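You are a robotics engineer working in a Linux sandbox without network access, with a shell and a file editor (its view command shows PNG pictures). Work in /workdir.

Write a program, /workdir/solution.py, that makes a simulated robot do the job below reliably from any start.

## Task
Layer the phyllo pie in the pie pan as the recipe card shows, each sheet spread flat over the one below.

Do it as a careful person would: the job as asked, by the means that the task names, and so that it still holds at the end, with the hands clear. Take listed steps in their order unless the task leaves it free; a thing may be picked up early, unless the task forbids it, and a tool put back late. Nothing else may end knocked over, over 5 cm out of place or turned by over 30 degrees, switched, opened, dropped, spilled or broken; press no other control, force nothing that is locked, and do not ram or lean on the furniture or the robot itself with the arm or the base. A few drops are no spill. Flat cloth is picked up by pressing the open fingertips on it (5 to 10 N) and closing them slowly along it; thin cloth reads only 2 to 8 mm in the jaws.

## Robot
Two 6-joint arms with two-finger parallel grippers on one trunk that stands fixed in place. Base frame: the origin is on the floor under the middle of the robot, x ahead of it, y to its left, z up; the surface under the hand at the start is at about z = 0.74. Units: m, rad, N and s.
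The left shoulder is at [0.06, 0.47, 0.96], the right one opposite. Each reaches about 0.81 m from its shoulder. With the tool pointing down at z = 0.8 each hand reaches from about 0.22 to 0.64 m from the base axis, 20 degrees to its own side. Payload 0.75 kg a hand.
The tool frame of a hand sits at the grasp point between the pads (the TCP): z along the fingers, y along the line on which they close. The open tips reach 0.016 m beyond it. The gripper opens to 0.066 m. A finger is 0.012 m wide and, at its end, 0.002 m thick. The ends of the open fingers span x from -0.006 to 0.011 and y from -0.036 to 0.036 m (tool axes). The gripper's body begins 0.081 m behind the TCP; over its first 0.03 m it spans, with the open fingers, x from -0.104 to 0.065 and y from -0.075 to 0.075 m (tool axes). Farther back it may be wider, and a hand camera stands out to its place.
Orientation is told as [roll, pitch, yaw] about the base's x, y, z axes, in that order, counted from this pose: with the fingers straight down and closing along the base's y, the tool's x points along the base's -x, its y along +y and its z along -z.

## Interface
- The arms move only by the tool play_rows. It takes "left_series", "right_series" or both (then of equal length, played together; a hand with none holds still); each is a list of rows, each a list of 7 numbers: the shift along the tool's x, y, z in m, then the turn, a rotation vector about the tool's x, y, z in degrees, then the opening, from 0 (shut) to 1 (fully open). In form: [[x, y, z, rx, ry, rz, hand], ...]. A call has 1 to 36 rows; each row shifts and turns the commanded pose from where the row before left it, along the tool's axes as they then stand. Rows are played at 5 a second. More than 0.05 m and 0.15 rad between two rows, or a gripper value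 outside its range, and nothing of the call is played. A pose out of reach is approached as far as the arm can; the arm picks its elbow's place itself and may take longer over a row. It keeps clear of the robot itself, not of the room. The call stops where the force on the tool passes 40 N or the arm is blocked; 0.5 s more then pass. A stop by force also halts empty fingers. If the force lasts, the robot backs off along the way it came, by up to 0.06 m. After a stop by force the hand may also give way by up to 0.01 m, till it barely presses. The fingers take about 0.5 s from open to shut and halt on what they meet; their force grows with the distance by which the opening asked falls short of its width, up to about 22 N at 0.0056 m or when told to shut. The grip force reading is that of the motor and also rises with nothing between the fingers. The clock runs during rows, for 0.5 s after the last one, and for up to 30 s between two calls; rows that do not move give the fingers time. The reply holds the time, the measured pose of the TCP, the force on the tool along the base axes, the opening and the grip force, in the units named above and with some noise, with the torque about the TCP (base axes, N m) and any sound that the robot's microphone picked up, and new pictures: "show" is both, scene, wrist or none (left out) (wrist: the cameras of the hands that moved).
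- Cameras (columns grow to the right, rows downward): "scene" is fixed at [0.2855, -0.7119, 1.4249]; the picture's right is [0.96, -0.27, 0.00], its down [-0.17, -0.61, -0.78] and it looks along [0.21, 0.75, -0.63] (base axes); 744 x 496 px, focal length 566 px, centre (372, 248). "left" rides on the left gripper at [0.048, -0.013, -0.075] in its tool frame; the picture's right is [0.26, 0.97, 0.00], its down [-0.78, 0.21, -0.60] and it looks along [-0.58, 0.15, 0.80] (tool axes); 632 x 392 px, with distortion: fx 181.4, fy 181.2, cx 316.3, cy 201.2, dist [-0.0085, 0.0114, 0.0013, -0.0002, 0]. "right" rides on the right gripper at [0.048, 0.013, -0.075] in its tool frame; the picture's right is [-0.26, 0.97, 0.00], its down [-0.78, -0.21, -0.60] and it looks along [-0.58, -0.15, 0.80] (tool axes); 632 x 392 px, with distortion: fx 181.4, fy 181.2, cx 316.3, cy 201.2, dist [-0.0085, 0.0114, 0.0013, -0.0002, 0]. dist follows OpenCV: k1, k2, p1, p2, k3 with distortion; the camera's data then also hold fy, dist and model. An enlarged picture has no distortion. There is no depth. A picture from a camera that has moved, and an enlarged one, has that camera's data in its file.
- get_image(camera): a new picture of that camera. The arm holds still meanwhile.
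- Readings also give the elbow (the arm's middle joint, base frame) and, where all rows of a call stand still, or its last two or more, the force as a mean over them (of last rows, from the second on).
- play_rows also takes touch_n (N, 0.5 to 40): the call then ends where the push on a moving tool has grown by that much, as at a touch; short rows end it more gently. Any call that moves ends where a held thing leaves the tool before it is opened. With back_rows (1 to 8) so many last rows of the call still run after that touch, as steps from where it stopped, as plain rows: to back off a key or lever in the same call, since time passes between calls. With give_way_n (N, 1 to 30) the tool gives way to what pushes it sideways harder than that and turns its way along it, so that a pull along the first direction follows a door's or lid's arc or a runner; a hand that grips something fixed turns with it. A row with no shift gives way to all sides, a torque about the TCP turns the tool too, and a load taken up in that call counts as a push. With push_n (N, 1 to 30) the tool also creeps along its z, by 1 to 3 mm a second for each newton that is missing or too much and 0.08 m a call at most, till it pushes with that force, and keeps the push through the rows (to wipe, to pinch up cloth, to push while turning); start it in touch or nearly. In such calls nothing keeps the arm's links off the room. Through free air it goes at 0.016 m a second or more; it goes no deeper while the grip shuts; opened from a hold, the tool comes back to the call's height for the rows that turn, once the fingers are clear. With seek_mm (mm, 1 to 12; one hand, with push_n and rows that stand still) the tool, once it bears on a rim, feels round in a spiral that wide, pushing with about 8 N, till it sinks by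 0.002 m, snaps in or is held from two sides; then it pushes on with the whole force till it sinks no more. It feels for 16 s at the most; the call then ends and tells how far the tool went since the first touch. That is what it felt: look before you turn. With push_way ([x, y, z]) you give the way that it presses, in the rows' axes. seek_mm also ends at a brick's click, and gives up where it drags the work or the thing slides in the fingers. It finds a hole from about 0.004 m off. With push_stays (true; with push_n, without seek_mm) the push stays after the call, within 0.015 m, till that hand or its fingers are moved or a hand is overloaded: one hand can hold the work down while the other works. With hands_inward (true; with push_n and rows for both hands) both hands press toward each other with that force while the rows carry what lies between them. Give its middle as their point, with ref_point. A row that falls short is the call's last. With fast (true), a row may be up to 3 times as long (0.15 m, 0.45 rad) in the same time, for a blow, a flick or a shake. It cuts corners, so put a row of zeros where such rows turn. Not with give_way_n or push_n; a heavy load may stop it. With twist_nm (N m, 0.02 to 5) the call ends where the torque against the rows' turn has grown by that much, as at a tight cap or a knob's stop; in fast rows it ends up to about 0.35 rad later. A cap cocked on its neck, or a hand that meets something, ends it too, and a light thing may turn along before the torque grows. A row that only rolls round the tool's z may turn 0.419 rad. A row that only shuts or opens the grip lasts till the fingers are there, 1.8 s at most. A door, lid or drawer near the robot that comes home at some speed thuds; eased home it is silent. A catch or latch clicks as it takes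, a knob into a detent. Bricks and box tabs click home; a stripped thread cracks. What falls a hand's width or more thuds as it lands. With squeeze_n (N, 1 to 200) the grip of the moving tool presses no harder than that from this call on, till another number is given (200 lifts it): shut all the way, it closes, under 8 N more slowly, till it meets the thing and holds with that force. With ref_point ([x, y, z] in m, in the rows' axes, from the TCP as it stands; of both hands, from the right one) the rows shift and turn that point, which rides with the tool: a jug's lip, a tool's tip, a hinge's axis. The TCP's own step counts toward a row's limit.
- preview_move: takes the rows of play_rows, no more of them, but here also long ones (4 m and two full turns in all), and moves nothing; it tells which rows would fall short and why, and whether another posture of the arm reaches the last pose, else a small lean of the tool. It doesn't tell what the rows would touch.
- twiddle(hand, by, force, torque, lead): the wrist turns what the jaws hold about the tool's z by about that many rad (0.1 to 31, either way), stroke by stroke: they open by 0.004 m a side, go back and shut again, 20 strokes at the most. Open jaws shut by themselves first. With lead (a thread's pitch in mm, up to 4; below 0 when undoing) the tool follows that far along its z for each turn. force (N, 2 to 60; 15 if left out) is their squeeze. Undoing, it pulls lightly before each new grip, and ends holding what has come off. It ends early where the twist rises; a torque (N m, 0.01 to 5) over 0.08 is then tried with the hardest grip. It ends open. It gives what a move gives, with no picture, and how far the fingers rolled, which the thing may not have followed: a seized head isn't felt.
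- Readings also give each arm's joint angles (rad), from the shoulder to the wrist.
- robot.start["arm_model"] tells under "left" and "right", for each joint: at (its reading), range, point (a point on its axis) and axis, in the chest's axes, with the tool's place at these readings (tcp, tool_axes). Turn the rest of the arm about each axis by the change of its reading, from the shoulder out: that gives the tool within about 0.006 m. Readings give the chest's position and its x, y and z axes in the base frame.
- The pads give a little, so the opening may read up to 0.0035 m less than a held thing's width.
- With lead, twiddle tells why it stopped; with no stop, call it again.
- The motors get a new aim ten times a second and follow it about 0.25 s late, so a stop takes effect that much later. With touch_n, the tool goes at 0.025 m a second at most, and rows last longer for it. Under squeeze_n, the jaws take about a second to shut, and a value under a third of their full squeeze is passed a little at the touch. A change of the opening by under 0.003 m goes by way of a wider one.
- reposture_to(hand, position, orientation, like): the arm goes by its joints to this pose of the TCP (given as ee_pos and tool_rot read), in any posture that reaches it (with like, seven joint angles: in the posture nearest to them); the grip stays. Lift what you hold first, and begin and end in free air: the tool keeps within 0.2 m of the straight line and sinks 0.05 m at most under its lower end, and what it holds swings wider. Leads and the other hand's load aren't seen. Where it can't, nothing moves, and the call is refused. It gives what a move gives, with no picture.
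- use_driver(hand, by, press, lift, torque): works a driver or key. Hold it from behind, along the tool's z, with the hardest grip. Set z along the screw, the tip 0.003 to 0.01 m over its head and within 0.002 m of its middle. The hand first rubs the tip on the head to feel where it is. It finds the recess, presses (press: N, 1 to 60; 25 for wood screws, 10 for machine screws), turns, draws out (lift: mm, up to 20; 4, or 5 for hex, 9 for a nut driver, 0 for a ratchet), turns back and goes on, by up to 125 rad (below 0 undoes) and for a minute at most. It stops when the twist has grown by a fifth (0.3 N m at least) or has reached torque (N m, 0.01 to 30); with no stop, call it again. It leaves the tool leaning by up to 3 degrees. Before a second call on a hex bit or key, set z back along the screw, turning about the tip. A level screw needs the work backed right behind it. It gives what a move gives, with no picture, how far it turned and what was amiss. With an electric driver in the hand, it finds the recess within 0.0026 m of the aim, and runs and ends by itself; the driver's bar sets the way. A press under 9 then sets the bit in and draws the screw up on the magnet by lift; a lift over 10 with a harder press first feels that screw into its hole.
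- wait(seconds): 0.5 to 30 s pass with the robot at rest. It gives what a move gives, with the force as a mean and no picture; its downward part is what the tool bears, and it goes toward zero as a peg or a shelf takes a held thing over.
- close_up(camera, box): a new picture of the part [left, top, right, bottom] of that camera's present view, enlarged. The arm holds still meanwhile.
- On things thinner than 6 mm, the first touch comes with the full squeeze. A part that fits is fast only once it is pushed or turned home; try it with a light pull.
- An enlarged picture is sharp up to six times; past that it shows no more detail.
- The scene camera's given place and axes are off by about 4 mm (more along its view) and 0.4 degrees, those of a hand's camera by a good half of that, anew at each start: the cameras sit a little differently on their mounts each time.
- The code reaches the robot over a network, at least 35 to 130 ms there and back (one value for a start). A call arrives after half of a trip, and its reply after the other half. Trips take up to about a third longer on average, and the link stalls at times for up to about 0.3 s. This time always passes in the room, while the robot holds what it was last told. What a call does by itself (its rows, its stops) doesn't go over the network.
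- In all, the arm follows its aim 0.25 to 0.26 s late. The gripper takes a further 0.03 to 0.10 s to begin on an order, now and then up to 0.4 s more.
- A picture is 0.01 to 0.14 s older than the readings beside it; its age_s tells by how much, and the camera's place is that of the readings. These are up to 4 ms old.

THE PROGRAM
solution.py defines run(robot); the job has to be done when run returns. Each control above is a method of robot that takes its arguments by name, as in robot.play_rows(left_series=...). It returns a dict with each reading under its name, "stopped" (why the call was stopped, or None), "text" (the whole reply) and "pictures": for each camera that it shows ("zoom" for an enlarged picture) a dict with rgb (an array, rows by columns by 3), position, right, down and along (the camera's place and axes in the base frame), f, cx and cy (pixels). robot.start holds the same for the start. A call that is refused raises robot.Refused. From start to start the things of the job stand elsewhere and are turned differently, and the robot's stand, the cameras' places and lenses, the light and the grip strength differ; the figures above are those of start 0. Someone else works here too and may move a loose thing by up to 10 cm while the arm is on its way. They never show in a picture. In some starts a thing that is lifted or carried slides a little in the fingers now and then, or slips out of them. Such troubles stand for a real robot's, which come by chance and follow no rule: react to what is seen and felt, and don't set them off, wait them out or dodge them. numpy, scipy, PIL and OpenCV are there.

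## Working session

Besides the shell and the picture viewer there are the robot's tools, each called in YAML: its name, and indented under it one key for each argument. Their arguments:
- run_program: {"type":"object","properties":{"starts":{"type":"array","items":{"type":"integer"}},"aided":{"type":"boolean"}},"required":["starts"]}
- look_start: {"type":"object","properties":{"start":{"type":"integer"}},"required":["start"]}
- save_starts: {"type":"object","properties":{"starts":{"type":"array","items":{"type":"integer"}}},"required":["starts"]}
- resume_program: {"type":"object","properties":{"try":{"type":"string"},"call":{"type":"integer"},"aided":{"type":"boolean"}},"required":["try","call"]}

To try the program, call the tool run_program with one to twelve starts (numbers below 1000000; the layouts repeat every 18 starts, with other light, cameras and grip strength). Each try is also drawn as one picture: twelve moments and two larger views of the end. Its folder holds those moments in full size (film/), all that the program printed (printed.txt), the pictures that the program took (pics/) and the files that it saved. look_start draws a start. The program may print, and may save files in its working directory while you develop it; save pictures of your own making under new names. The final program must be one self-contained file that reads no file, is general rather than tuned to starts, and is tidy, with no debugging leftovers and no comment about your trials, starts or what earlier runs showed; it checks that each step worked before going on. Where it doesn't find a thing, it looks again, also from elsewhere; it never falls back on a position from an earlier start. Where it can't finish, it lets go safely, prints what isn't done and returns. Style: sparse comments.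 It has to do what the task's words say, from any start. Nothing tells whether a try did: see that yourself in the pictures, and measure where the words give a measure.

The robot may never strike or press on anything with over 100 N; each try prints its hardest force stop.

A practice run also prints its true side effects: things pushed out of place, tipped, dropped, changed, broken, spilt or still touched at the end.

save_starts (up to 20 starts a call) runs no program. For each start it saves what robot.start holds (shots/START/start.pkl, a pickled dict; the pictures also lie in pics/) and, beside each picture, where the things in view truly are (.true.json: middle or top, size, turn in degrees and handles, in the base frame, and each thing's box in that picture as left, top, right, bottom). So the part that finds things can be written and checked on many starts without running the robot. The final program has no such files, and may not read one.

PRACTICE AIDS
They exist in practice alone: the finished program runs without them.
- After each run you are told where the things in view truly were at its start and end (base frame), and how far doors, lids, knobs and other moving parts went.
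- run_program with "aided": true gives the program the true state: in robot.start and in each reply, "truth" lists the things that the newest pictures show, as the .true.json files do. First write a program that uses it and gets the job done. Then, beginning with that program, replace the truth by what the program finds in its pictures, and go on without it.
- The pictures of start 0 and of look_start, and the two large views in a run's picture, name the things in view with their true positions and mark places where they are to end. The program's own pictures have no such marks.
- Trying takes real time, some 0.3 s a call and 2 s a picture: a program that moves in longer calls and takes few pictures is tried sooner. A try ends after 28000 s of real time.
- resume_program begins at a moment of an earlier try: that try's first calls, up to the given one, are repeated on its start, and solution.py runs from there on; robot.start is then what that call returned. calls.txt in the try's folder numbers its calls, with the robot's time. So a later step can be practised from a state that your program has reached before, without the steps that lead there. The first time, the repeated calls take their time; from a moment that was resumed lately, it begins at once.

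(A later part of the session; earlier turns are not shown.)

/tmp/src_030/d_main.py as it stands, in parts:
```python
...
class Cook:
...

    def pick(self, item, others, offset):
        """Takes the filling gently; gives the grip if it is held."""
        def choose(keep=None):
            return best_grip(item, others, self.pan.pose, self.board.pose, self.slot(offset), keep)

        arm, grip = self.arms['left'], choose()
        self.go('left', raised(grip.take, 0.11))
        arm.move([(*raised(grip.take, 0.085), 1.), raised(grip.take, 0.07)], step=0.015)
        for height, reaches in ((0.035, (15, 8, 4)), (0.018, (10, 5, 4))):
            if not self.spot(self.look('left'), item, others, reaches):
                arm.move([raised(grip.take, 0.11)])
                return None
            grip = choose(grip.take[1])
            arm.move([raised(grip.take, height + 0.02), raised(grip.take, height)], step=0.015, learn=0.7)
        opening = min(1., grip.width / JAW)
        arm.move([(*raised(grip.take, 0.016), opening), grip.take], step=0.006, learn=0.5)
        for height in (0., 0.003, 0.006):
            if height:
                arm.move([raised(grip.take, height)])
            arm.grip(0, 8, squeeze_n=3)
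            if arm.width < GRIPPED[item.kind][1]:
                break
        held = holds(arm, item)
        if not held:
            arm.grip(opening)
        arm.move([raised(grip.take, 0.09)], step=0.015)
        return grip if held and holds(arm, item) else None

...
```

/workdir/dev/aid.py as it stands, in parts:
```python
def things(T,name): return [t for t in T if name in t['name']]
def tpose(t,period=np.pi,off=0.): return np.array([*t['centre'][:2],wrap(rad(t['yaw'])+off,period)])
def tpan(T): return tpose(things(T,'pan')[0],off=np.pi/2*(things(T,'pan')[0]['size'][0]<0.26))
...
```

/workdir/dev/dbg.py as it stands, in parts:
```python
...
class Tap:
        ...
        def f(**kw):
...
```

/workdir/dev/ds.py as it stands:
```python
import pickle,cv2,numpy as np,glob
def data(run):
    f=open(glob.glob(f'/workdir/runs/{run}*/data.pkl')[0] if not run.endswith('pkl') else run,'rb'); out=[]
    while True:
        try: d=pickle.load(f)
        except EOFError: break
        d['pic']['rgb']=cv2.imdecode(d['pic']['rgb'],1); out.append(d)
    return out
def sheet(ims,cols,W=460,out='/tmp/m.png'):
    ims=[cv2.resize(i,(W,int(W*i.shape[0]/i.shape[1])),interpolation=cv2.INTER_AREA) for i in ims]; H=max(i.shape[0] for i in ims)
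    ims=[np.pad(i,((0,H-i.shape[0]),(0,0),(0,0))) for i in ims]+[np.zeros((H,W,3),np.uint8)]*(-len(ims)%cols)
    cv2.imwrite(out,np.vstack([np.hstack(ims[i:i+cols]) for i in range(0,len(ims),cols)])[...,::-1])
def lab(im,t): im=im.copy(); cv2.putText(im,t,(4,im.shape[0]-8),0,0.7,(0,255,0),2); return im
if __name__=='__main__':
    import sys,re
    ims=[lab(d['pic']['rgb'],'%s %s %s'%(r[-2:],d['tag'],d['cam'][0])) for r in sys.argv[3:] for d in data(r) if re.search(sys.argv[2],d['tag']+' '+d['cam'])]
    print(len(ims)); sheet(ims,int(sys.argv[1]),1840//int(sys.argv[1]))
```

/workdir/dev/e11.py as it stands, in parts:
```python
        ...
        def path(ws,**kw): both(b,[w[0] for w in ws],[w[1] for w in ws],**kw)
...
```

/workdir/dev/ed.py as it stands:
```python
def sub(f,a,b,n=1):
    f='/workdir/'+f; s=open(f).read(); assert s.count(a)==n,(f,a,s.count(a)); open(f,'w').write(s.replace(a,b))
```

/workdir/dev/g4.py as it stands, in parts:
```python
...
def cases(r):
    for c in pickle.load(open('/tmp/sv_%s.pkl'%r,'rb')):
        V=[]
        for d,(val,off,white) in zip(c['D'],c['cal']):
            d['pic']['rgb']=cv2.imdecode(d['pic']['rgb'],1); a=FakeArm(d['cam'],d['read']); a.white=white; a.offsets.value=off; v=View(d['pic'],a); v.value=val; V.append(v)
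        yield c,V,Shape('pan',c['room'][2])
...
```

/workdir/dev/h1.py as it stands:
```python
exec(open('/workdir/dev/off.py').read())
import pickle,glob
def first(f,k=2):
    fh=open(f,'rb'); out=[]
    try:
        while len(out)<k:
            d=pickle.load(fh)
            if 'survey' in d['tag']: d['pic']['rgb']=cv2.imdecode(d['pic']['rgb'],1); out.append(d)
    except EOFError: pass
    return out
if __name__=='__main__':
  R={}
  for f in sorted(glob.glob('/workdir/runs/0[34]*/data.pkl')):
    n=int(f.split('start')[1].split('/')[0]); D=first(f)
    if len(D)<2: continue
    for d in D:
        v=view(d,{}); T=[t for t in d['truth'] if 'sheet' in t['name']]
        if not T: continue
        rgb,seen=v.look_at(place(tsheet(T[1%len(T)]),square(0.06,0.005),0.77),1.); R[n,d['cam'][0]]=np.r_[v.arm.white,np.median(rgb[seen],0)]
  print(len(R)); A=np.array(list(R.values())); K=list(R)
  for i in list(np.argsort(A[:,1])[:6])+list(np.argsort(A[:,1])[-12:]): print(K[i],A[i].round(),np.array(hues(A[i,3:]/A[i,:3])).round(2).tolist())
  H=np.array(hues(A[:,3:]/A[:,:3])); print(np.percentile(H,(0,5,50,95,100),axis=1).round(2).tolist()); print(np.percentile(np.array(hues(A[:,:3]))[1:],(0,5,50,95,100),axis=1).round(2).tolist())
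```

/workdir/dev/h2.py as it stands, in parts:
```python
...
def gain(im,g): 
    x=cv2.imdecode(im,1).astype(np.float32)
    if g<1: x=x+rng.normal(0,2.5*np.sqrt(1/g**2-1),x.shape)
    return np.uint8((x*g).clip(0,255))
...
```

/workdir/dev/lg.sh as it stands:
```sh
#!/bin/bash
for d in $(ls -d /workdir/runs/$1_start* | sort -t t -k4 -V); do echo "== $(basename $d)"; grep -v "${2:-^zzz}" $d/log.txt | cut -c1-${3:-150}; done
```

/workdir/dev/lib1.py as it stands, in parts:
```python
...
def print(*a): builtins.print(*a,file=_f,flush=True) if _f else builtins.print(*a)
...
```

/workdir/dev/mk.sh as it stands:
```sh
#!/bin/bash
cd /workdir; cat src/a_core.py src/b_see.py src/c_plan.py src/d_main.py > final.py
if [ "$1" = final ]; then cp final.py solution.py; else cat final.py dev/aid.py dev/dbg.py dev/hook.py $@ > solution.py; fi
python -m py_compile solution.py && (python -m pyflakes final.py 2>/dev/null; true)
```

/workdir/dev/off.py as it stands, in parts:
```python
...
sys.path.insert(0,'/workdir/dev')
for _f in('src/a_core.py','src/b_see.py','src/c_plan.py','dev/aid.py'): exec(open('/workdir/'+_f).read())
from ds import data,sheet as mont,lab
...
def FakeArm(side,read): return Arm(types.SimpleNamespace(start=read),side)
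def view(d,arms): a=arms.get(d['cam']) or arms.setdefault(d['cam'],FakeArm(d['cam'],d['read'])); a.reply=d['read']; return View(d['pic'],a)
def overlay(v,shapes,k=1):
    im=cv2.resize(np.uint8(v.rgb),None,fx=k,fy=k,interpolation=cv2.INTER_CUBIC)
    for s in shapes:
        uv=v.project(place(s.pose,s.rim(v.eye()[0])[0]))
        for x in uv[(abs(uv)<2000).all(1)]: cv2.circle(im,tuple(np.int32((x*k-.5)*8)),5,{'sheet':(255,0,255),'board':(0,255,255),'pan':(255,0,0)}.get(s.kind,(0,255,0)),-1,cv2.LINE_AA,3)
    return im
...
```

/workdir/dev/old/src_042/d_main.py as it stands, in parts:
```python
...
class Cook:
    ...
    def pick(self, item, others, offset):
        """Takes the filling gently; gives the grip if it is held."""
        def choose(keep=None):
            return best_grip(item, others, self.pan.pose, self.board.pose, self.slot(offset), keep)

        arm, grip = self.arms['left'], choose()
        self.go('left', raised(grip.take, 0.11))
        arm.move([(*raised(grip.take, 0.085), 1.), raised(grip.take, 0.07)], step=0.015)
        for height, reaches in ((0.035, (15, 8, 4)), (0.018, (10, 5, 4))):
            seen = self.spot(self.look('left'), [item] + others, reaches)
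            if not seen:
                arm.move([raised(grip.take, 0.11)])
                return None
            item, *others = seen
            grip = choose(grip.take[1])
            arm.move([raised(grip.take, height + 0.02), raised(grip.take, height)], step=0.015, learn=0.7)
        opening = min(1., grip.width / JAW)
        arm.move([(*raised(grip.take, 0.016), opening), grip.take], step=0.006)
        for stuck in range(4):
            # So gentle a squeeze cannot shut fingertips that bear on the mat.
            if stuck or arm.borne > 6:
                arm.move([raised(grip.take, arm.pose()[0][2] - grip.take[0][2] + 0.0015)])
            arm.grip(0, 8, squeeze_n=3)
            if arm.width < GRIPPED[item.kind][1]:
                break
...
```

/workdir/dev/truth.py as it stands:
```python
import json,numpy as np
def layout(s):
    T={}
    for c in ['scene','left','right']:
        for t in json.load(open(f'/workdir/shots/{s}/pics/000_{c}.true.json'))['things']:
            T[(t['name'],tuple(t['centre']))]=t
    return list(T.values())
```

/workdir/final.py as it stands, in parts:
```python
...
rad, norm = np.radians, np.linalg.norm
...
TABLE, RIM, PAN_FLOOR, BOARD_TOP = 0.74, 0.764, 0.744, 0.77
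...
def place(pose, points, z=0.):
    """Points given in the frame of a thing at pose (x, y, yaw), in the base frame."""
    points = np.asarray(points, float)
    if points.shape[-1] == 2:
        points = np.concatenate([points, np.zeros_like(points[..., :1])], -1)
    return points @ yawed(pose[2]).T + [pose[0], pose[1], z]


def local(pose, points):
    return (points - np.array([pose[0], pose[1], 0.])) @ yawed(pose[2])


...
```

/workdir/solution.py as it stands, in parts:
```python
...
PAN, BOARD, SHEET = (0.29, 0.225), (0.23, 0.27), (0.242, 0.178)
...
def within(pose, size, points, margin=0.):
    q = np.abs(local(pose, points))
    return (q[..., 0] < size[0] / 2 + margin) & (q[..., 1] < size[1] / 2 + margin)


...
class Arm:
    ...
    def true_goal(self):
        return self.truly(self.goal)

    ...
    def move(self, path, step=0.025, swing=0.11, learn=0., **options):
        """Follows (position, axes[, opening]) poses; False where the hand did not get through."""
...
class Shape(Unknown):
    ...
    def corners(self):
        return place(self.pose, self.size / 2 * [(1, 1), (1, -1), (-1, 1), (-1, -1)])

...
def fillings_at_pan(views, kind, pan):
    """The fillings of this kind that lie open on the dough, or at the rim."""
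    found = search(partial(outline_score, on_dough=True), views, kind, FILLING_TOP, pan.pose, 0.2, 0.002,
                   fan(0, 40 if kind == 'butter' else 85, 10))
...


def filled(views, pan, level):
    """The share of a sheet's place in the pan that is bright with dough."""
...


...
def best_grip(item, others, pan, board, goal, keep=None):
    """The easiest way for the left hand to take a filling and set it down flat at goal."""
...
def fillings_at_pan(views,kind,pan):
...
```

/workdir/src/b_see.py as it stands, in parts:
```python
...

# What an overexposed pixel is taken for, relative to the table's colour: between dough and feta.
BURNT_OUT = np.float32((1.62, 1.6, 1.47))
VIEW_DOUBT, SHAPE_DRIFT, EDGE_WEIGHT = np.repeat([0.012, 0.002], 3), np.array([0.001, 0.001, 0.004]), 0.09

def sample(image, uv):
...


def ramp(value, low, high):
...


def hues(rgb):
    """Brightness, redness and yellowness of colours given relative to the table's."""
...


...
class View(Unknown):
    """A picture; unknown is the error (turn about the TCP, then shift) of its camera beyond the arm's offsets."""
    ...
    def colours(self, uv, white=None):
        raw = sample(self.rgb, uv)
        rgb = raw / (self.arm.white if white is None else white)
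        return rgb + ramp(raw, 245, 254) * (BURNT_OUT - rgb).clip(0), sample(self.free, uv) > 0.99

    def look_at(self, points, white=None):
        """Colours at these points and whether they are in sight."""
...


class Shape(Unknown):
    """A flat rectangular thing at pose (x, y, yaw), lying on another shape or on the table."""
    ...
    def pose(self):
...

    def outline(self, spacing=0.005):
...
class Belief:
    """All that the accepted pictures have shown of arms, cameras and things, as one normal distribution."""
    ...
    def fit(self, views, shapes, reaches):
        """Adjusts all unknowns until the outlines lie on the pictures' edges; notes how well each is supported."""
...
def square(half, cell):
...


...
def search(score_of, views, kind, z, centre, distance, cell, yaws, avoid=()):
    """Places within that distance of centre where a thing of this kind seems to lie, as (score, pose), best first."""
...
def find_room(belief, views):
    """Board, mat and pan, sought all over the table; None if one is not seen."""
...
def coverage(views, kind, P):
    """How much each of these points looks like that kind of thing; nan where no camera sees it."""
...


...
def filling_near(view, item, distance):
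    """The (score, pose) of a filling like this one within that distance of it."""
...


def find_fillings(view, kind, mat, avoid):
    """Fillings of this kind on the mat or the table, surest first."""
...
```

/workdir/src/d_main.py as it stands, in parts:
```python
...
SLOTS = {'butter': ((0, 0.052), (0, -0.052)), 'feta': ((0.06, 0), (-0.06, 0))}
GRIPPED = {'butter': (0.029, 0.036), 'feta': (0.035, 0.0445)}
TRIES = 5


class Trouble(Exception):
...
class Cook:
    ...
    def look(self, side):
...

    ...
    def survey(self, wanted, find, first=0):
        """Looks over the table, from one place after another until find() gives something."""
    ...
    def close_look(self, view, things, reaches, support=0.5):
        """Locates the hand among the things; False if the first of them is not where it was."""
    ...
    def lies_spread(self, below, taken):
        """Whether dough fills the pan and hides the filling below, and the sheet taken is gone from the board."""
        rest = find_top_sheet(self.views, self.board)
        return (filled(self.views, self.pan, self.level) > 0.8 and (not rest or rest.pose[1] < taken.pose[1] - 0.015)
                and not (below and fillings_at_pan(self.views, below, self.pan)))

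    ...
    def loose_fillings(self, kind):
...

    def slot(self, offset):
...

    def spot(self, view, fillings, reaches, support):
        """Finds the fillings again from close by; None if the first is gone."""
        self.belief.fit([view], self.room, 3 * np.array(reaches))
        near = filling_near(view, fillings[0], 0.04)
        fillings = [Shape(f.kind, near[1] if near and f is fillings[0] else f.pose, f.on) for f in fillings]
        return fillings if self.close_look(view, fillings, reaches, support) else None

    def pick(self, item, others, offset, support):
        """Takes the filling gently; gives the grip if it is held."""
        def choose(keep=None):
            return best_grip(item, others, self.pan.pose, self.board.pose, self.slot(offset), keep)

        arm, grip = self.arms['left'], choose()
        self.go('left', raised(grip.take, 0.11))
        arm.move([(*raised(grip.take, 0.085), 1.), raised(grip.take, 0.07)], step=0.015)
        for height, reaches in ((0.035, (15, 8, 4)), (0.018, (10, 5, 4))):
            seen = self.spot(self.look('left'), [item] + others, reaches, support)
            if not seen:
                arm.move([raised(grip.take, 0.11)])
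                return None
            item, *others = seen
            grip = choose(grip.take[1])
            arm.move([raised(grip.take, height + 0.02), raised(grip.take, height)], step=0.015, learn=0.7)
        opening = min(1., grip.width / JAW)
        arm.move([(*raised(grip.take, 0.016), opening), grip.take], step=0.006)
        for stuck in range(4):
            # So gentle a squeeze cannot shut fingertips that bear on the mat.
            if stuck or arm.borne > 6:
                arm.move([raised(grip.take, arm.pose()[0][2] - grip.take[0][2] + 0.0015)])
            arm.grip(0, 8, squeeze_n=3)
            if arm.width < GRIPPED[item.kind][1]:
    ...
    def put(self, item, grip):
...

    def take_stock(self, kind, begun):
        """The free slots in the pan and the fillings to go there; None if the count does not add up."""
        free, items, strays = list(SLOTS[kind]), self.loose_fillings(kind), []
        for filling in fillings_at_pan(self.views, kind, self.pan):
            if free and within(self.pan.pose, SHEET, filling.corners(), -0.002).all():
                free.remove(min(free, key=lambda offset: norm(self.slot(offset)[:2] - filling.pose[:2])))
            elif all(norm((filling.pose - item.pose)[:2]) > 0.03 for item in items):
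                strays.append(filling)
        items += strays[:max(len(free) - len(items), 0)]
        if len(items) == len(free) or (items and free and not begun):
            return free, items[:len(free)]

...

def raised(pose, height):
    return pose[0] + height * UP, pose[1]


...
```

```bash
cd /workdir; export OMP_NUM_THREADS=1 OPENBLAS_NUM_THREADS=1; python - <<'E'
import sys; sys.path.insert(0,'dev')
from ed import sub
sub('src/b_see.py',"ramp(raw, 245, 254)","ramp(raw[..., (1, 1, 2)], 247, 254)")
E
(python dev/h2.py 042 210 0 > /tmp/a.txt 2>&1 &  python dev/h2.py 042 190 0 > /tmp/b.txt 2>&1; wait); cut -c1-150 /tmp/a.txt | tail -30; echo; cut -c1-150 /tmp/b.txt | tail -30
```

```text
67 36 3 loose butter 1 of 0
68 06 1 loose butter 1 of 2
68 11 1 loose butter 0 of 1
68 21 2 loose butter 4 of 0
68 26 2 pan feta 0 of 1
68 30 2 pan feta 0 of 2
69 15 1 loose butter 1 of 0
69 26 2 pan feta 0 of 1
69 30 2 pan feta 1 of 2
69 36 3 loose butter 4 of 0
70 06 1 loose butter 3 of 2
70 11 1 loose butter 3 of 1
70 15 1 loose butter 2 of 1
70 19 1 loose butter 4 of 0
70 20 1 loose butter 1 of 0
70 25 2 loose butter 2 of 0
70 30 2 loose butter 2 of 0; pan feta 0 of 1
70 34 2 pan feta 0 of 2
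70 40 3 loose butter 3 of 0
78 06 1 loose butter 0 of 2
78 11 1 loose butter 0 of 1
78 26 2 pan feta 0 of 1
87 11 1 loose butter 0 of 1
87 30 2 pan feta 1 of 2
87 36 3 loose butter 1 of 0
95 06 1 loose butter 0 of 2
95 15 1 loose butter 0 of 1
95 30 2 pan feta 0 of 1
95 34 2 pan feta 1 of 2
Counter({'loose': 184, 'pan': 130, 'sheet': 80, 'room': 12})

57 06 1 loose butter 1 of 2
57 26 2 pan feta 0 of 1
57 30 2 pan feta 0 of 2
60 06 1 loose butter 1 of 2
60 26 2 pan feta 0 of 1
65 06 1 loose butter 1 of 2
66 06 1 loose butter 0 of 2
66 21 2 loose feta 3 of 2
67 06 1 loose butter 0 of 2
67 11 1 loose butter 0 of 1
68 06 1 loose butter 1 of 2
68 26 2 pan feta 0 of 1
69 11 1 loose butter 0 of 1
70 34 2 loose butter 1 of 0; pan feta 0 of 2
78 06 1 loose butter 0 of 2
78 11 1 loose butter 0 of 1
95 06 1 loose butter 1 of 2
95 15 1 loose butter 0 of 1
Counter({'loose': 184, 'pan': 130, 'sheet': 80, 'room': 12})
```

```bash
cd /workdir; export OMP_NUM_THREADS=1 OPENBLAS_NUM_THREADS=1; cat > dev/h4.py <<'E'
exec(open('/workdir/dev/h2.py').read().split("for c in C:")[0])
ims=[]
for c in C:
    if (c['run'][9:],c['tag'][:2]) not in [('78','06'),('66','06'),('95','06'),('70','19')]: continue
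    d,(val,off,white),g=c['D'][0],c['cal'][0],G[0]
    k=g/white[1] if g else 1; d['pic']['rgb']=gain(d['pic']['rgb'],k); a=FakeArm(d['cam'],d['read']); a.white=white*k; a.offsets.value=a.offsets.guess=off; v=View(d['pic'],a); v.value=v.guess=val
    room=[Shape(k,p) for k,p in zip(('board','mat','pan'),c['room'])]
    rough=search(patch_score,[v],'butter',TABLE+0.013,(0.48,0.3),0.38,0.004,rad((0,45,90,135)),room[::2])
    T=[t for t in d['truth'] if 'butter' in t['name']]
    print(c['run'],[(round(s,2),(p[:2]*1e3).round().tolist()) for s,p in rough[:9]])
    for t in T:
        rgb,_=v.look_at(place(tpose(t),square(0.01,0.004),0.757)); print('  true',t['centre'],np.median(rgb.reshape(-1,3),0)*10,np.median(hues(rgb),(1,2))*10,filling_near(v,Shape('butter',tpose(t),room[1]),0.025))
    F=find_fillings(v,'butter',room[1],room[::2]); Belief().fit([v],F+room[1:2],(4,3)); print([(f.pose[:2]*1e3,f.support) for f in F])
    ims.append(overlay(v,F,2)[0:500,200:1000])
mont(ims,2,800)
E
python dev/h4.py 042 200 0
```

```text
042_start66 [(0.71, [266.0, 290.0]), (0.61, [366.0, 546.0]), (0.36, [757.0, 546.0])]
  true [0.361, 0.54, 0.753] [16.2 16.   7.9] [16.   0.1  6.8] (0.8949307799339294, array([ 0.4,  0.5, -0.2]))
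  true [0.265, 0.289, 0.745] [16.2 16.   8.4] [16.   0.1  6.2] (0.9065433740615845, array([ 0.3,  0.3, -0.1]))
[(array([269.7, 292.7]), np.float64(0.4666666666666667)), (array([371.5, 546.2]), np.float64(0.5333333333333333))]
042_start70 [(0.49, [334.0, 330.0]), (0.44, [494.0, 566.0]), (0.44, [286.0, 226.0]), (0.43, [394.0, 502.0]), (0.42, [438.0, 605.0]), (0.42, [265.0, 150.0]), (0.42, [338.0, 382.0]), (0.41, [438.0, 554.0]), (0.4, [338.0, 442.0])]
  true [0.477, 0.131, 0.749] [16.2 16.   9.1] [16.   0.1  5. ] (0.6556462049484253, array([0.5, 0.1, 0. ]))
  true [0.479, 0.035, 0.749] [16.2 16.   8.5] [16.   0.1  5.9] (0.7179290652275085, array([ 0.5,  0. , -0.1]))
[(array([269.5, 149.3]), np.float64(0.6551724137931034))]
042_start78 [(0.64, [333.0, 235.0]), (0.56, [442.0, 462.0])]
  true [0.442, 0.459, 0.745] [16.2 16.   8.2] [16.   0.1  6.5] (0.7846635580062866, array([0.4, 0.5, 0.3]))
  true [0.336, 0.234, 0.745] [16.2 16.   8.8] [16.   0.1  5.7] (0.8476486802101135, array([0.3, 0.2, 0.6]))
[(array([337.6, 235.9]), np.float64(0.4888888888888889)), (array([446.6, 461.5]), np.float64(0.4))]
042_start95 [(0.61, [302.0, 142.0]), (0.55, [607.0, 340.0])]
  true [0.285, 0.137, 0.745] [11.7 12.   9.4] [12.   0.1  4. ] (0.8891424536705017, array([ 0.3,  0.1, -0.3]))
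  true [0.582, 0.34, 0.753] [7.4 7.4 6.7] [ 7.4 -0.1  0.4] (0.6810033917427063, array([ 0.6,  0.3, -0.6]))
[(array([298.5, 141.2]), np.float64(0.5333333333333333)), (array([607.3, 339.1]), np.float64(0.5555555555555556))]
```

View /tmp/m.png

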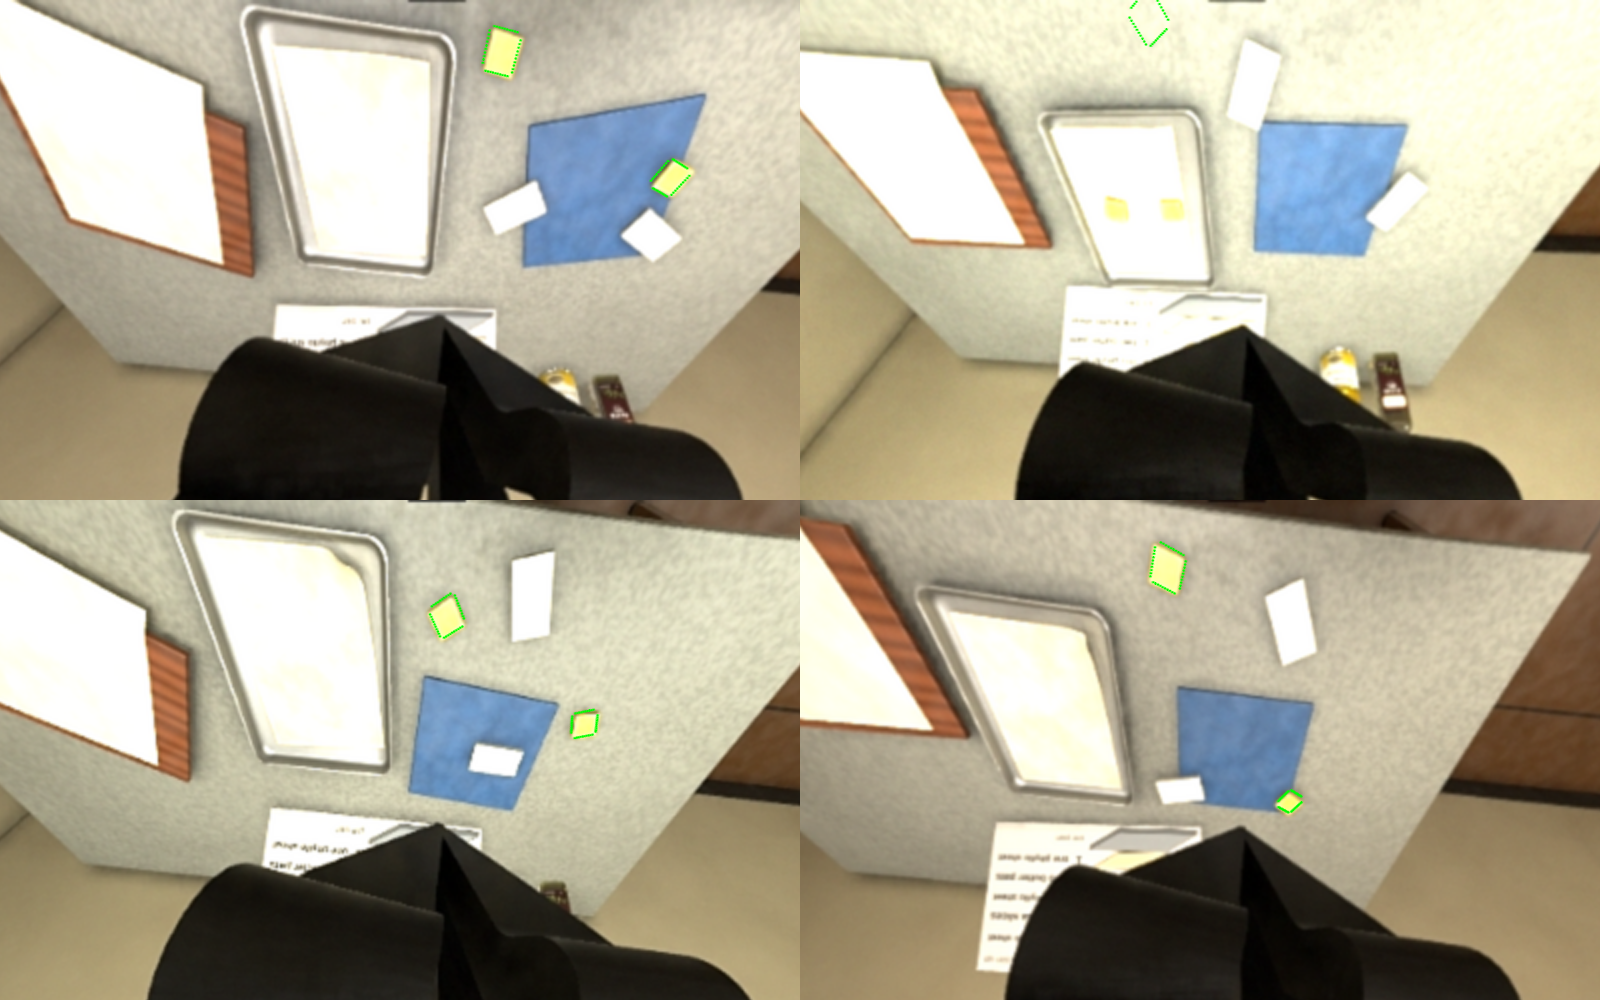

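```bash
cd /workdir; export OMP_NUM_THREADS=1 OPENBLAS_NUM_THREADS=1; python - <<'E'
import sys; sys.path.insert(0,'dev')
from ed import sub
sub('src/b_see.py',"""        return rgb + ramp(raw[..., (1, 1, 2)], 247, 254) * (BURNT_OUT - rgb).clip(0), sample(self.free, uv) > 0.99
""","""        # Where red and green are overexposed, they are guessed from blue as if it were dough.
        guess = np.minimum(rgb[..., 2:], 1.47) * np.float32((1.1, 1.09, 1))
        return rgb + ramp(raw, 247, 254) * (guess - rgb).clip(0), sample(self.free, uv) > 0.99
""")
sub('src/b_see.py',"""# What an overexposed pixel is taken for, relative to the table's colour: between dough and feta.
BURNT_OUT = np.float32((1.62, 1.6, 1.47))
""","")
E
(python dev/h2.py 042 210 0 > /tmp/a.txt 2>&1 &  python dev/h2.py 042 190 0 > /tmp/b.txt 2>&1; wait); cut -c1-150 /tmp/a.txt | tail -30; echo; cut -c1-150 /tmp/b.txt | tail -30
```

```text
65 06 1 loose butter 1 of 2
65 11 1 loose butter 1 of 2
65 15 1 loose butter 0 of 1
65 30 2 pan feta 0 of 1
65 34 2 pan feta 0 of 2
66 26 2 pan feta 0 of 1
66 30 2 pan feta 0 of 2
67 26 2 pan feta 0 of 1
67 30 2 pan feta 0 of 2
68 06 1 loose butter 1 of 2
68 26 2 pan feta 0 of 1
68 30 2 pan feta 0 of 2
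69 06 1 loose butter 0 of 2
69 26 2 pan feta 0 of 1
69 30 2 pan feta 0 of 2
70 06 1 loose butter 1 of 2
70 11 1 loose butter 0 of 1
70 15 1 loose butter 0 of 1
70 19 1 pan butter 1 of 2
70 30 2 pan feta 0 of 1
70 34 2 pan feta 0 of 2
78 06 1 loose butter 1 of 2
78 26 2 pan feta 0 of 1
78 30 2 pan feta 0 of 2
87 26 2 pan feta 0 of 1
87 30 2 pan feta 0 of 2
95 11 1 loose butter 0 of 1
95 30 2 pan feta 0 of 1
95 34 2 pan feta 0 of 2
Counter({'loose': 184, 'pan': 130, 'sheet': 80, 'room': 12})

57 26 2 pan feta 0 of 1
57 30 2 pan feta 0 of 2
60 26 2 pan feta 0 of 1
60 30 2 pan feta 0 of 2
66 06 1 loose feta 3 of 2
66 21 2 loose feta 3 of 2
66 26 2 pan feta 0 of 1
66 30 2 pan feta 0 of 2
68 26 2 pan feta 0 of 1
68 30 2 pan feta 0 of 2
70 06 1 loose butter 1 of 2
70 11 1 loose butter 0 of 1
70 15 1 loose butter 0 of 1
70 30 2 pan feta 0 of 1
70 34 2 pan feta 0 of 2
78 26 2 pan feta 0 of 1
78 30 2 pan feta 0 of 2
87 26 2 pan feta 0 of 1
87 30 2 pan feta 0 of 2
95 30 2 pan feta 0 of 1
95 34 2 pan feta 0 of 2
Counter({'loose': 184, 'pan': 130, 'sheet': 80, 'room': 12})
```

```bash
cd /workdir; export OMP_NUM_THREADS=1 OPENBLAS_NUM_THREADS=1; cat > dev/h4.py <<'E'
exec(open('/workdir/dev/h2.py').read().split("for c in C:")[0])
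ims=[]; kind=sys.argv[4]
for c in C:
    if c['run'][9:]+'_'+c['tag'][:2] not in sys.argv[5:]: continue
    d,(val,off,white),g=c['D'][0],c['cal'][0],G[0]
    k=g/white[1] if g else 1; d['pic']['rgb']=gain(d['pic']['rgb'],k); a=FakeArm(d['cam'],d['read']); a.white=white*k; a.offsets.value=a.offsets.guess=off; v=View(d['pic'],a); v.value=v.guess=val
    room=[Shape(k,p) for k,p in zip(('board','mat','pan'),c['room'])]
    F=find_fillings(v,kind,room[1],room[::2]); Belief().fit([v],F+room[1:2],(4,3)); print([(f.pose[:2]*1e3,round(float(f.support),2),round(filling_near(v,f,0.02)[0],2)) for f in F])
    ims.append(overlay(v,F,2)[0:500,200:1000])
mont(ims,2,700)
E
python dev/h4.py 042 0 0 feta 66_06 66_21; for r in 038 039; do python dev/h2.py $r 0 0 > /tmp/$r.txt & done; wait; cat /tmp/038.txt /tmp/039.txt | cut -c1-120
```

```text
[(array([430.8, 349.1]), 0.89, 0.89), (array([449.1, 563.3]), 0.83, 0.87)]
[(array([427.5, 350. ]), 0.87, 0.89), (array([444.4, 564.7]), 0.87, 0.87), (array([661.4, 334. ]), 0.81, 0.46)]
41 30 2 pan butter 1 of 0
45 06 1 SHEET 11,14,0.6
45 11 1 SHEET 10,14,0.7
45 15 1 SHEET 10,15,0.8
45 21 2 SHEET 13,14,1.1
45 26 2 SHEET 13,15,1.0; pan feta 2 of 1
45 30 2 SHEET 13,15,1.0; pan feta 3 of 2
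48 06 1 loose feta 3 of 2
48 11 1 loose feta 3 of 2
48 21 2 loose feta 3 of 2
48 30 2 loose feta 1 of 0
48 36 3 loose feta 1 of 0
Counter({'loose': 184, 'pan': 135, 'sheet': 81, 'room': 12})
41 30 2 pan feta 2 of 3
48 06 1 loose feta 3 of 2
48 11 1 pan butter 0 of 1
48 25 2 loose feta 3 of 2
48 30 2 loose feta 2 of 1
48 34 2 loose feta 1 of 0
48 40 3 loose feta 1 of 0
49 14 1 loose butter 1 of 2
49 19 1 loose butter 0 of 1
Counter({'loose': 192, 'pan': 139, 'sheet': 84, 'room': 12})
```

View /tmp/m.png

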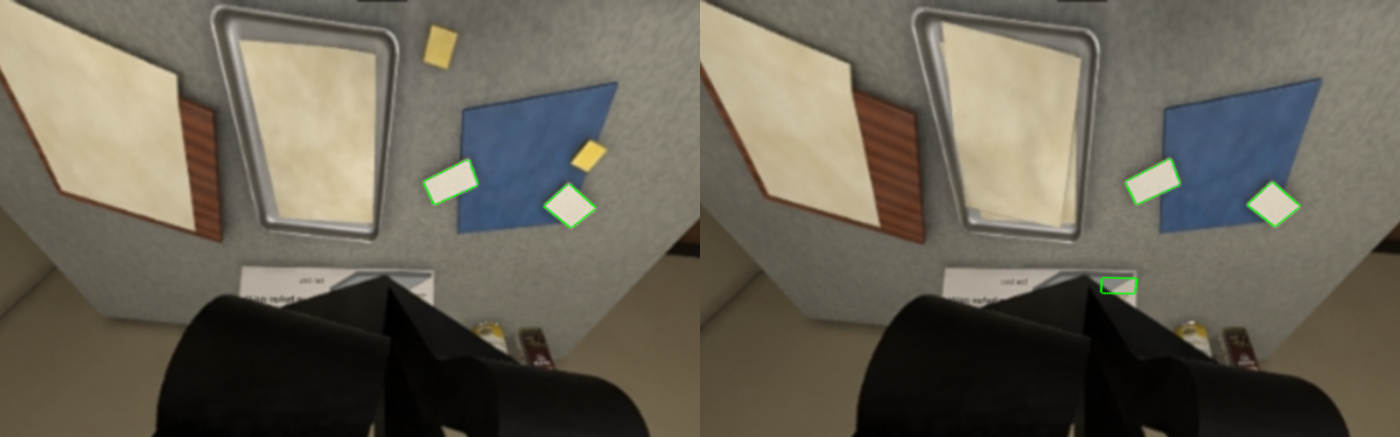

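```bash
cd /workdir; export OMP_NUM_THREADS=1 OPENBLAS_NUM_THREADS=1; python - <<'E'
exec(open('/workdir/dev/off.py').read())
for n in range(18):
    T=[t for t in layout(n) if 'centre' in t]; pan=tpan(T)
    c=[t for t in T if 'card' in t['name']][:1]; F=[local(pan,np.array(t['centre']))[:2]*1e3 for t in T if t['name'].split()[0] in('butter','feta')]
    print(n,[( (local(pan,np.array(t['centre']))*1e3).round().tolist(),t['size']) for t in c],max(F,key=lambda f:f[0]-f[1]).round(),round(max(t['centre'][0] for t in T if t['name'].split()[0] in('butter','feta')),2))
E
for r in 043 045; do dev/lg.sh $r '^room\|The pie\|OUTLOOK\|^end\|^sheet\|   look' 100 | grep -A7 DROP | grep -v '^--\|^butter t[0-9.]* c[0-9] \|^feta t[0-9.]* c[0-9] ' | uniq | head -60; done
```

```text
0 [] [ 91. 219.] 0.59
1 [] [ 76. 175.] 0.51
2 [] [101. 169.] 0.56
3 [] [119. 272.] 0.62
4 [] [ 46. 170.] 0.57
5 [] [106. 197.] 0.58
6 [([353.0, 82.0, 873.0], [0.42, 0.193, 0.265])] [100. 284.] 0.51
7 [([350.0, -47.0, 873.0], [0.42, 0.193, 0.265])] [245. 282.] 0.65
8 [] [-107.  166.] 0.53
9 [] [ 53. 242.] 0.56
10 [] [ 43. 209.] 0.6
11 [] [109. 291.] 0.57
12 [([326.0, 38.0, 873.0], [0.42, 0.193, 0.265])] [ 23. 222.] 0.44
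13 [] [-71. 165.] 0.43
14 [] [115. 319.] 0.67
15 [] [ 70. 198.] 0.6
16 [([262.0, -1.0, 873.0], [0.42, 0.193, 0.265])] [122. 163.] 0.6
17 [] [ 72. 191.] 0.62
DROP butter 12
DROP butter 1
  at rim butter b -3 z 769 tilt 180 found 5,3,14 juts True
butter t180 MISSED w 65.7
  at rim butter b -3 z 769 tilt 180 NOT FOUND
butter t180 MISSED w 65.8
  at rim butter b -3 z 769 tilt 180 found 5,5,-6 juts True
butter t180 MISSED w 65.9
  at rim butter b -3 z 769 tilt 180 found 6,6,-6 juts True
DROP butter -3
DROP butter 5
  FALSE butter [ 8. 53.]
butter tNone c-3 pitch 90 w 32.6 => PUT [ -2 -50   5] t180 y0
DROP feta -25
  at rim feta b -26 z 760 tilt 20 found 4,4,-4 juts True
DROP feta -11
  at rim feta b -29 z 750 tilt 1 NOT FOUND
  at rim feta b -10 z 768 tilt 9 found 0,0,0 juts False
  at rim feta b -29 z 750 tilt 1 NOT FOUND
  at rim feta b -10 z 768 tilt 9 found 0,0,0 juts False
  at rim feta b -29 z 750 tilt 1 NOT FOUND
  at rim feta b -10 z 768 tilt 9 found 0,0,0 juts False
  at rim feta b -29 z 750 tilt 1 NOT FOUND
DROP butter -3
DROP butter -5
  at rim butter b -39 z 749 tilt 180 found 2,-5,2 juts False
  at rim butter b -37 z 749 tilt 180 NOT FOUND
Stopped: cannot see the sheet lie spread in the pan. Not done: sheet, feta, sheet.
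== 043_start112
DROP butter -1
  at rim butter b -23 z 749 tilt 0 found -3,11,3 juts True
butter t0 MISSED w 66.2
  at rim butter b -23 z 749 tilt 0 found 0,-9,43 juts False
DROP butter 8
  at rim butter b 33 z 750 tilt 167 NOT FOUND
  at rim butter b -24 z 749 tilt 0 found 3,-7,43 juts False
  at rim butter b -24 z 749 tilt 0 found 2,-8,43 juts False
butter t167 c-3 pitch 85 w 32.4 => PUT [ -3 -50   5] t180 y-1
  at rim butter b -23 z 749 tilt 0 found 1,20,-37 juts True
  at rim butter b -23 z 749 tilt 0 NOT FOUND
DROP butter -4
DROP butter -7
  at rim butter b -37 z 768 tilt 96 found 5,8,-43 juts False
  at rim butter b -37 z 768 tilt 96 found 8,7,37 juts False
  at rim butter b -28 z 750 tilt 179 found -7,0,12 juts False
  at rim butter b -28 z 750 tilt 179 found -6,0,22 juts False
  at rim butter b -28 z 750 tilt 179 found -6,-1,22 juts False
  at rim butter b -29 z 750 tilt 179 found 0,17,-18 juts True
Stopped: cannot see the sheet lie spread in the pan. Not done: sheet, feta, sheet.
DROP butter 0
DROP butter 5
  at rim butter b 12 z 757 tilt 90 NOT FOUND
butter t90 MISSED w 65.6
  at rim butter b 12 z 757 tilt 90 NOT FOUND
butter t90 MISSED w 66.1
  at rim butter b 13 z 757 tilt 90 NOT FOUND
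butter t90 MISSED w 65.7
  at rim butter b 13 z 757 tilt 90 NOT FOUND
DROP butter -6
DROP butter 4
DROP butter -17
  at rim butter b -24 z 749 tilt 0 found 0,6,0
  at rim butter b -24 z 749 tilt 0 found 0,9,0
butter t0 c-3 pitch 90 w 32.5 => PUT [ 1 50  5] t0 y89
butter t0 MISSED w 53.9
  at rim butter b -2 z 749 tilt 0 found -1,-3,7
  MOVED pan [0.   0.02 0.  ]
butter t0 MISSED w 54.1
DROP butter 8
  at rim butter b 38 z 745 tilt 180 NOT FOUND
butter t180 c-3 pitch 90 w 32.8 => PUT [-5 52  5] t180 y-89
butter t0 c-3 pitch 90 w 32.7 => PUT [  1 -49   5] t0 y0
DROP feta 11
  at rim feta b 26 z 745 tilt 0 found -1,1,3
feta t0 c-3 pitch 90 w 39.7 => PUT [58  2  6] t0 y-89
feta t0 MISSED w 66.1
  at rim feta b 26 z 745 tilt 0 found 1,-1,-0
feta t0 MISSED w 66.1
  at rim feta b 25 z 745 tilt 0 found 2,0,-0
DROP butter -12
  at rim butter b -22 z 749 tilt 1 found 0,1,5
butter t0 c-3 pitch 80 w 33.1 => PUT [-24   1   5] t0 y-6
  at rim butter b -30 z 754 tilt 19 NOT FOUND
DROP feta -17
  at rim feta b -27 z 762 tilt 16 found 8,4,2
  at rim feta b -27 z 762 tilt 16 found 9,4,2
feta t7 c-1 pitch 52 w 40.4 => PUT [62 -8  6] t0 y-15
feta t16 MISSED w 65.4
  at rim feta b -27 z 762 tilt 16 found 8,7,2
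feta t16 c34 pitch 59 w 40.5 => PUT [-54   4  11] t11 y-9
== 045_start130
DROP butter -39
butter t0 c-3 pitch 90 w 32.3 => PUT [ -3 -47   5] t0 y0
DROP feta -22
  at rim feta b -38 z 750 tilt 1 found 5,7,0
  at rim feta b -39 z 750 tilt 0 found 3,7,0
feta t0 c-3 pitch 90 w 39.7 => PUT [-63   0   6] t0 y89
feta t0 MISSED w 66.1
  at rim feta b -31 z 750 tilt 1 found 6,5,3
  MOVED pan [-0.005  0.023  0.   ]
feta t1 MISSED w 65.8
DROP butter 7
  at rim butter b 34 z 745 tilt 180 found -7,-2,5
butter t180 c-2 pitch 70 w 33.1 => PUT [ 1 56  5] t180 y-74
DROP feta -24
feta t7 c14 pitch 69 w 37.2 => PUT [-61   0   6] t0 y-89
feta t14 MISSED w 65.9
  FALSE feta [ 164. -111.]
feta t14 MISSED w 66.0
feta t28 MISSED w 66.2
  FALSE feta [101.  63.]
feta t4 MISSED w 66.0
DROP butter 6
  at rim butter b 37 z 745 tilt 180 NOT FOUND
butter t180 c-3 pitch 90 w 33.2 => PUT [-3 51  5] t180 y-90
butter t0 c-2 pitch 70 w 32.8 => PUT [  0 -53   5] t0 y-90
DROP feta -13
  at rim feta b -38 z 750 tilt 0 found 0,3,-4
  at rim feta b -38 z 750 tilt 0 found 0,3,-3
feta t7 c-3 pitch 86 w 39.4 => PUT [-63  -1   7] t2 y2
```

```bash
cd /workdir; export OMP_NUM_THREADS=1 OPENBLAS_NUM_THREADS=1; cp -r src dev/old/src_045; grep -h "look [bf]" runs/042_*/rows.txt runs/042_*/log.txt runs/039_*/rows.txt runs/039_*/log.txt | awk '{print $2,$3,$5}' | sort -k3 -n | head -14 | tr '\n' ';'; echo; grep -h "^butter\|^feta" runs/042_*/log.txt runs/039_*/log.txt runs/038_*/log.txt | grep -o " c-\?[0-9]* " | tr -d ' c' | sort -n | tail -12 | tr '\n' ' '; cat > dev/h5.py <<'E'
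exec(open('/workdir/dev/g4.py').read().split("if __name__")[0])
L={'butter':[],'feta':[]}
for c,V,pan in cases(sys.argv[1]):
    room=[Shape(k,p) for k,p in zip(('board','mat','pan'),c['room'])]; T=c['D'][0]['truth']
    for kind in L:
        rough=search(patch_score,V[:1],kind,TABLE+0.013,(0.48,0.3),0.38,0.004,rad((0,45,90,135)),room[::2])
        for f in filter(None,(filling_near(V[0],Shape(kind,p,room[1]),0.025) for _,p in rough[:8])):
            L[kind].append((any(norm(f[1][:2]-t['centre'][:2])<0.03 for t in things(T,kind) if 'centre' in t),round(f[0],2),c['run'][9:]))
for k,v in L.items(): print(k,'true',sorted(x[1:] for x in v if x[0])[:8],'false',sorted(x[1:] for x in v if not x[0])[-8:])
E
for r in 038 039; do python dev/h5.py $r & done; wait; python dev/h5.py 042
```

```text
b BAD 0.00;b BAD 0.00;b BAD 0.00;b BAD 0.00;f BAD 0.00;f BAD 0.06;f OK 0.49;f OK 0.57;f OK 0.57;b OK 0.58;f OK 0.58;b OK 0.60;b OK 0.62;b OK 0.62;
0 0 1 1 1 1 1 1 2 9 16 16 butter true [(0.71, '39'), (0.75, '39'), (0.76, '51'), (0.76, '51'), (0.78, '46'), (0.78, '51'), (0.79, '46'), (0.83, '41')] false [(0.85, '41')]
feta true [(0.47, '39'), (0.53, '39'), (0.57, '39'), (0.57, '39'), (0.57, '39'), (0.67, '45'), (0.67, '53'), (0.68, '45')] false [(0.46, '48'), (0.46, '48'), (0.46, '48'), (0.47, '48'), (0.47, '48')]
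butter true [(0.68, '39'), (0.69, '39'), (0.76, '51'), (0.8, '33'), (0.82, '47'), (0.82, '52'), (0.82, '52'), (0.84, '39')] false [(0.81, '23'), (0.85, '41')]
feta true [(0.47, '39'), (0.53, '39'), (0.55, '39'), (0.55, '50'), (0.56, '39'), (0.56, '39'), (0.56, '50'), (0.56, '50')] false [(0.46, '48'), (0.46, '48')]
butter true [(0.75, '57'), (0.77, '65'), (0.77, '65'), (0.79, '65'), (0.82, '69'), (0.82, '87'), (0.84, '70'), (0.85, '57')] false [(0.83, '95')]
feta true [(0.48, '57'), (0.51, '61'), (0.55, '68'), (0.56, '68'), (0.57, '57'), (0.57, '61'), (0.57, '61'), (0.57, '68')] false [(0.45, '66'), (0.46, '66')]
```

```bash
cd /workdir; export OMP_NUM_THREADS=1 OPENBLAS_NUM_THREADS=1; python - <<'E'
import sys; sys.path.insert(0,'dev')
from ed import sub
f='src/d_main.py'
s=open(f).read()
a=s.index("    def take_stock"); b=s.index("def raised(")
s=s[:a]+'''    def take_stock(self, kind, unserved, margin):
        """The free slots in the pan and the fillings to go there; None if the count does not add up."""
        free, items, strays = list(SLOTS[kind]), self.loose_fillings(kind), []
        for filling in fillings_at_pan(self.views, kind, self.pan):
            if free and self.is_inside(filling, margin):
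                free.remove(min(free, key=lambda offset: norm(self.slot(offset)[:2] - filling.pose[:2])))
            elif all(norm((filling.pose - item.pose)[:2]) > 0.03 for item in items):
                strays.append(filling)
        items += strays[:max(len(free) - len(items), 0)]
        if len(items) == len(free) or (free == unserved and (items or not free)):
            return free, items[:len(free)]
        if len(items) == len(unserved):  # white on white hardly shows in a bright picture
            return unserved, items

    def add_fillings(self, kind):
        unserved, misses = list(SLOTS[kind]), 0
        while True:
            margin = -0.002 if misses < 3 else 0.02
            free, items = self.survey(f'all the {kind}', lambda: self.take_stock(kind, unserved, margin), misses)
            if not free:
                self.level += 0.004
                return
            if misses == TRIES:
                raise Trouble(f'cannot bring the {kind} into the pan')
            around = items + (self.loose_fillings('feta') if kind == 'butter' else [])
            beside = {item: [other for other in around if other is not item] for item in items}
            cost = {(item, offset): best_grip(item, beside[item], self.pan.pose, self.board.pose, self.slot(offset)).cost
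                    for item in items for offset in free}
            pairs = min((list(zip(items, order)) for order in permutations(free)), key=lambda ps: sum(map(cost.get, ps)))
            item, offset = min(pairs, key=cost.get)
            grip = self.pick(item, beside[item], offset)
            served = grip and self.put(item, grip) and offset in unserved
            if served:
                unserved.remove(offset)
            misses += not served


'''+s[b:]
open(f,'w').write(s)
sub(f,'''    def spot(self, view, fillings, reaches, support):''','''    def is_inside(self, filling, margin=-0.002):
        return within(self.pan.pose, SHEET, filling.corners(), margin).all()

    def spot(self, view, fillings, reaches):''')
sub(f,"self.close_look(view, fillings, reaches, support) else None","self.close_look(view, fillings, reaches, 0.25 if near else 0.5) else None")
sub(f,"def pick(self, item, others, offset, support):","def pick(self, item, others, offset):")
sub(f,'''            seen = self.spot(self.look('left'), [item] + others, reaches, support)
            if not seen:
                arm.move([raised(grip.take, 0.11)])
                return None
            item, *others = seen
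            grip = choose(grip.take[1])
''','''            seen = self.spot(self.look('left'), [item] + others, reaches)
            if seen:
                item, *others = seen
                grip = choose(grip.take[1])
            if not seen or grip.cost > CRAMPED:
                arm.move([raised(arm.true_goal(), 0.06)])
                return None
''')
sub(f,"TRIES = 5\n","TRIES, CRAMPED = 5, 70\n")
sub(f,"""        return (filled(self.views, self.pan, self.level) > 0.8 and (not rest or rest.pose[1] < taken.pose[1] - 0.015)
                and not (below and fillings_at_pan(self.views, below, self.pan)))""","""        return (filled(self.views, self.pan, self.level) > 0.8 and (not rest or rest.pose[1] < taken.pose[1] - 0.015)
                and not (below and any(self.is_inside(f, -0.02) for f in fillings_at_pan(self.views, below, self.pan))))""")
E
dev/mk.sh final; wc -l solution.py; awk 'length>125' solution.py
```

```text
1173 solution.py
```

```bash
cd /workdir; export OMP_NUM_THREADS=1 OPENBLAS_NUM_THREADS=1; python - <<'E'
import sys; sys.path.insert(0,'dev')
from ed import sub
sub('src/d_main.py',"any(self.is_inside(f, -0.02) for f in fillings_at_pan(self.views, below, self.pan))","any(map(self.is_inside, fillings_at_pan(self.views, below, self.pan)))")
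E
cat > dev/h6.py <<'E'
exec(open('/workdir/dev/h1.py').read().split("if __name__")[0]); exec(open('/workdir/dev/g4.py').read().split("if __name__")[0].split('import pickle')[1])
def f2(views,pan,level,y=0.045):
    sights=[view.look_at(place(pan.pose,square(0.1,0.005)[:,6:34],level)) for view in views]
    seen=np.any([s for _,s in sights],0)
    return np.any([s&(hues(rgb)[0]>1.1)&(hues(rgb)[2]>y) for rgb,s in sights],0).sum()/max(seen.sum(),1)
def f3(views,pan,level): return np.nanmean(coverage(views,'sheet',place(pan.pose,square(0.1,0.005)[:,6:34],level))>0.25)
E=[];F=[]
for r in sys.argv[1:]:
    for f in glob.glob('/workdir/runs/%s_*/data.pkl'%r):
        D=first(f); V=[view(d,{}) for d in D]; room=find_room(Belief(),V)
        if room: E.append([g(V,room[2],PAN_FLOOR) for g in(filled,f2,f3)])
    last=None
    for c,V,pan in cases(r):
        if (c['run'],c['sheets'])!=last: F.append([g(V,pan,PAN_FLOOR+0.003) for g in(filled,f2,f3)])
        last=c['run'],c['sheets']
print('empty',np.sort(E,0)[-4:].T*100,'\nfull',np.sort(F,0)[:5].T*100)
E
python dev/h6.py 038 042 & python dev/h6.py 039 043; wait
```

```text
empty [[100.  100.  100.  100. ]
 [  0.    0.    0.    0.9]
 [  0.    0.    0.    0. ]] 
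full [[98.6 98.9 99.3 99.3 99.5]
 [77.6 92.9 94.5 94.7 96.2]
 [77.1 92.6 93.6 94.3 95.9]]
empty [[100.  100.  100.  100. ]
 [  0.    0.    0.    1.4]
 [  0.    0.    0.    0. ]] 
full [[98.1 98.8 99.  99.3 99.5]
 [93.8 93.9 94.8 95.  95.2]
 [93.4 93.7 94.3 94.6 94.6]]
```

```bash
cd /workdir; export OMP_NUM_THREADS=1 OPENBLAS_NUM_THREADS=1; cat > dev/h7.py <<'E'
exec(open('/workdir/dev/g4.py').read().split("if __name__")[0])
F=[]
for r in sys.argv[1:]:
    last=None
    for c,V,pan in cases(r):
        if (c['run'],c['sheets'])!=last:
            points,normals=pan.outline(); x=coverage(V,'sheet',place(pan.pose,points+0.006*normals,RIM)); F.append((round(float(np.mean(x>0.7)),2),round(float(np.mean(np.isnan(x))),2),c['run'][1:3]+'_'+c['run'][9:],c['sheets']))
        last=c['run'],c['sheets']
print(sorted(F)[-8:])
E
python dev/h7.py 038 042 & python dev/h7.py 039 043; wait
```

```text
[(0.08, 0.0, '39_42', 3), (0.08, 0.0, '39_49', 1), (0.08, 0.0, '39_49', 2), (0.11, 0.0, '39_47', 3), (0.14, 0.0, '39_41', 3), (0.15, 0.0, '39_23', 2), (0.23, 0.0, '39_51', 3), (0.27, 0.0, '39_23', 3)]
[(0.08, 0.0, '42_69', 3), (0.08, 0.0, '42_95', 1), (0.12, 0.0, '38_41', 3), (0.12, 0.0, '42_95', 3), (0.16, 0.0, '42_95', 2), (0.19, 0.0, '38_45', 1), (0.19, 0.0, '38_45', 2), (0.2, 0.0, '38_45', 3)]
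```

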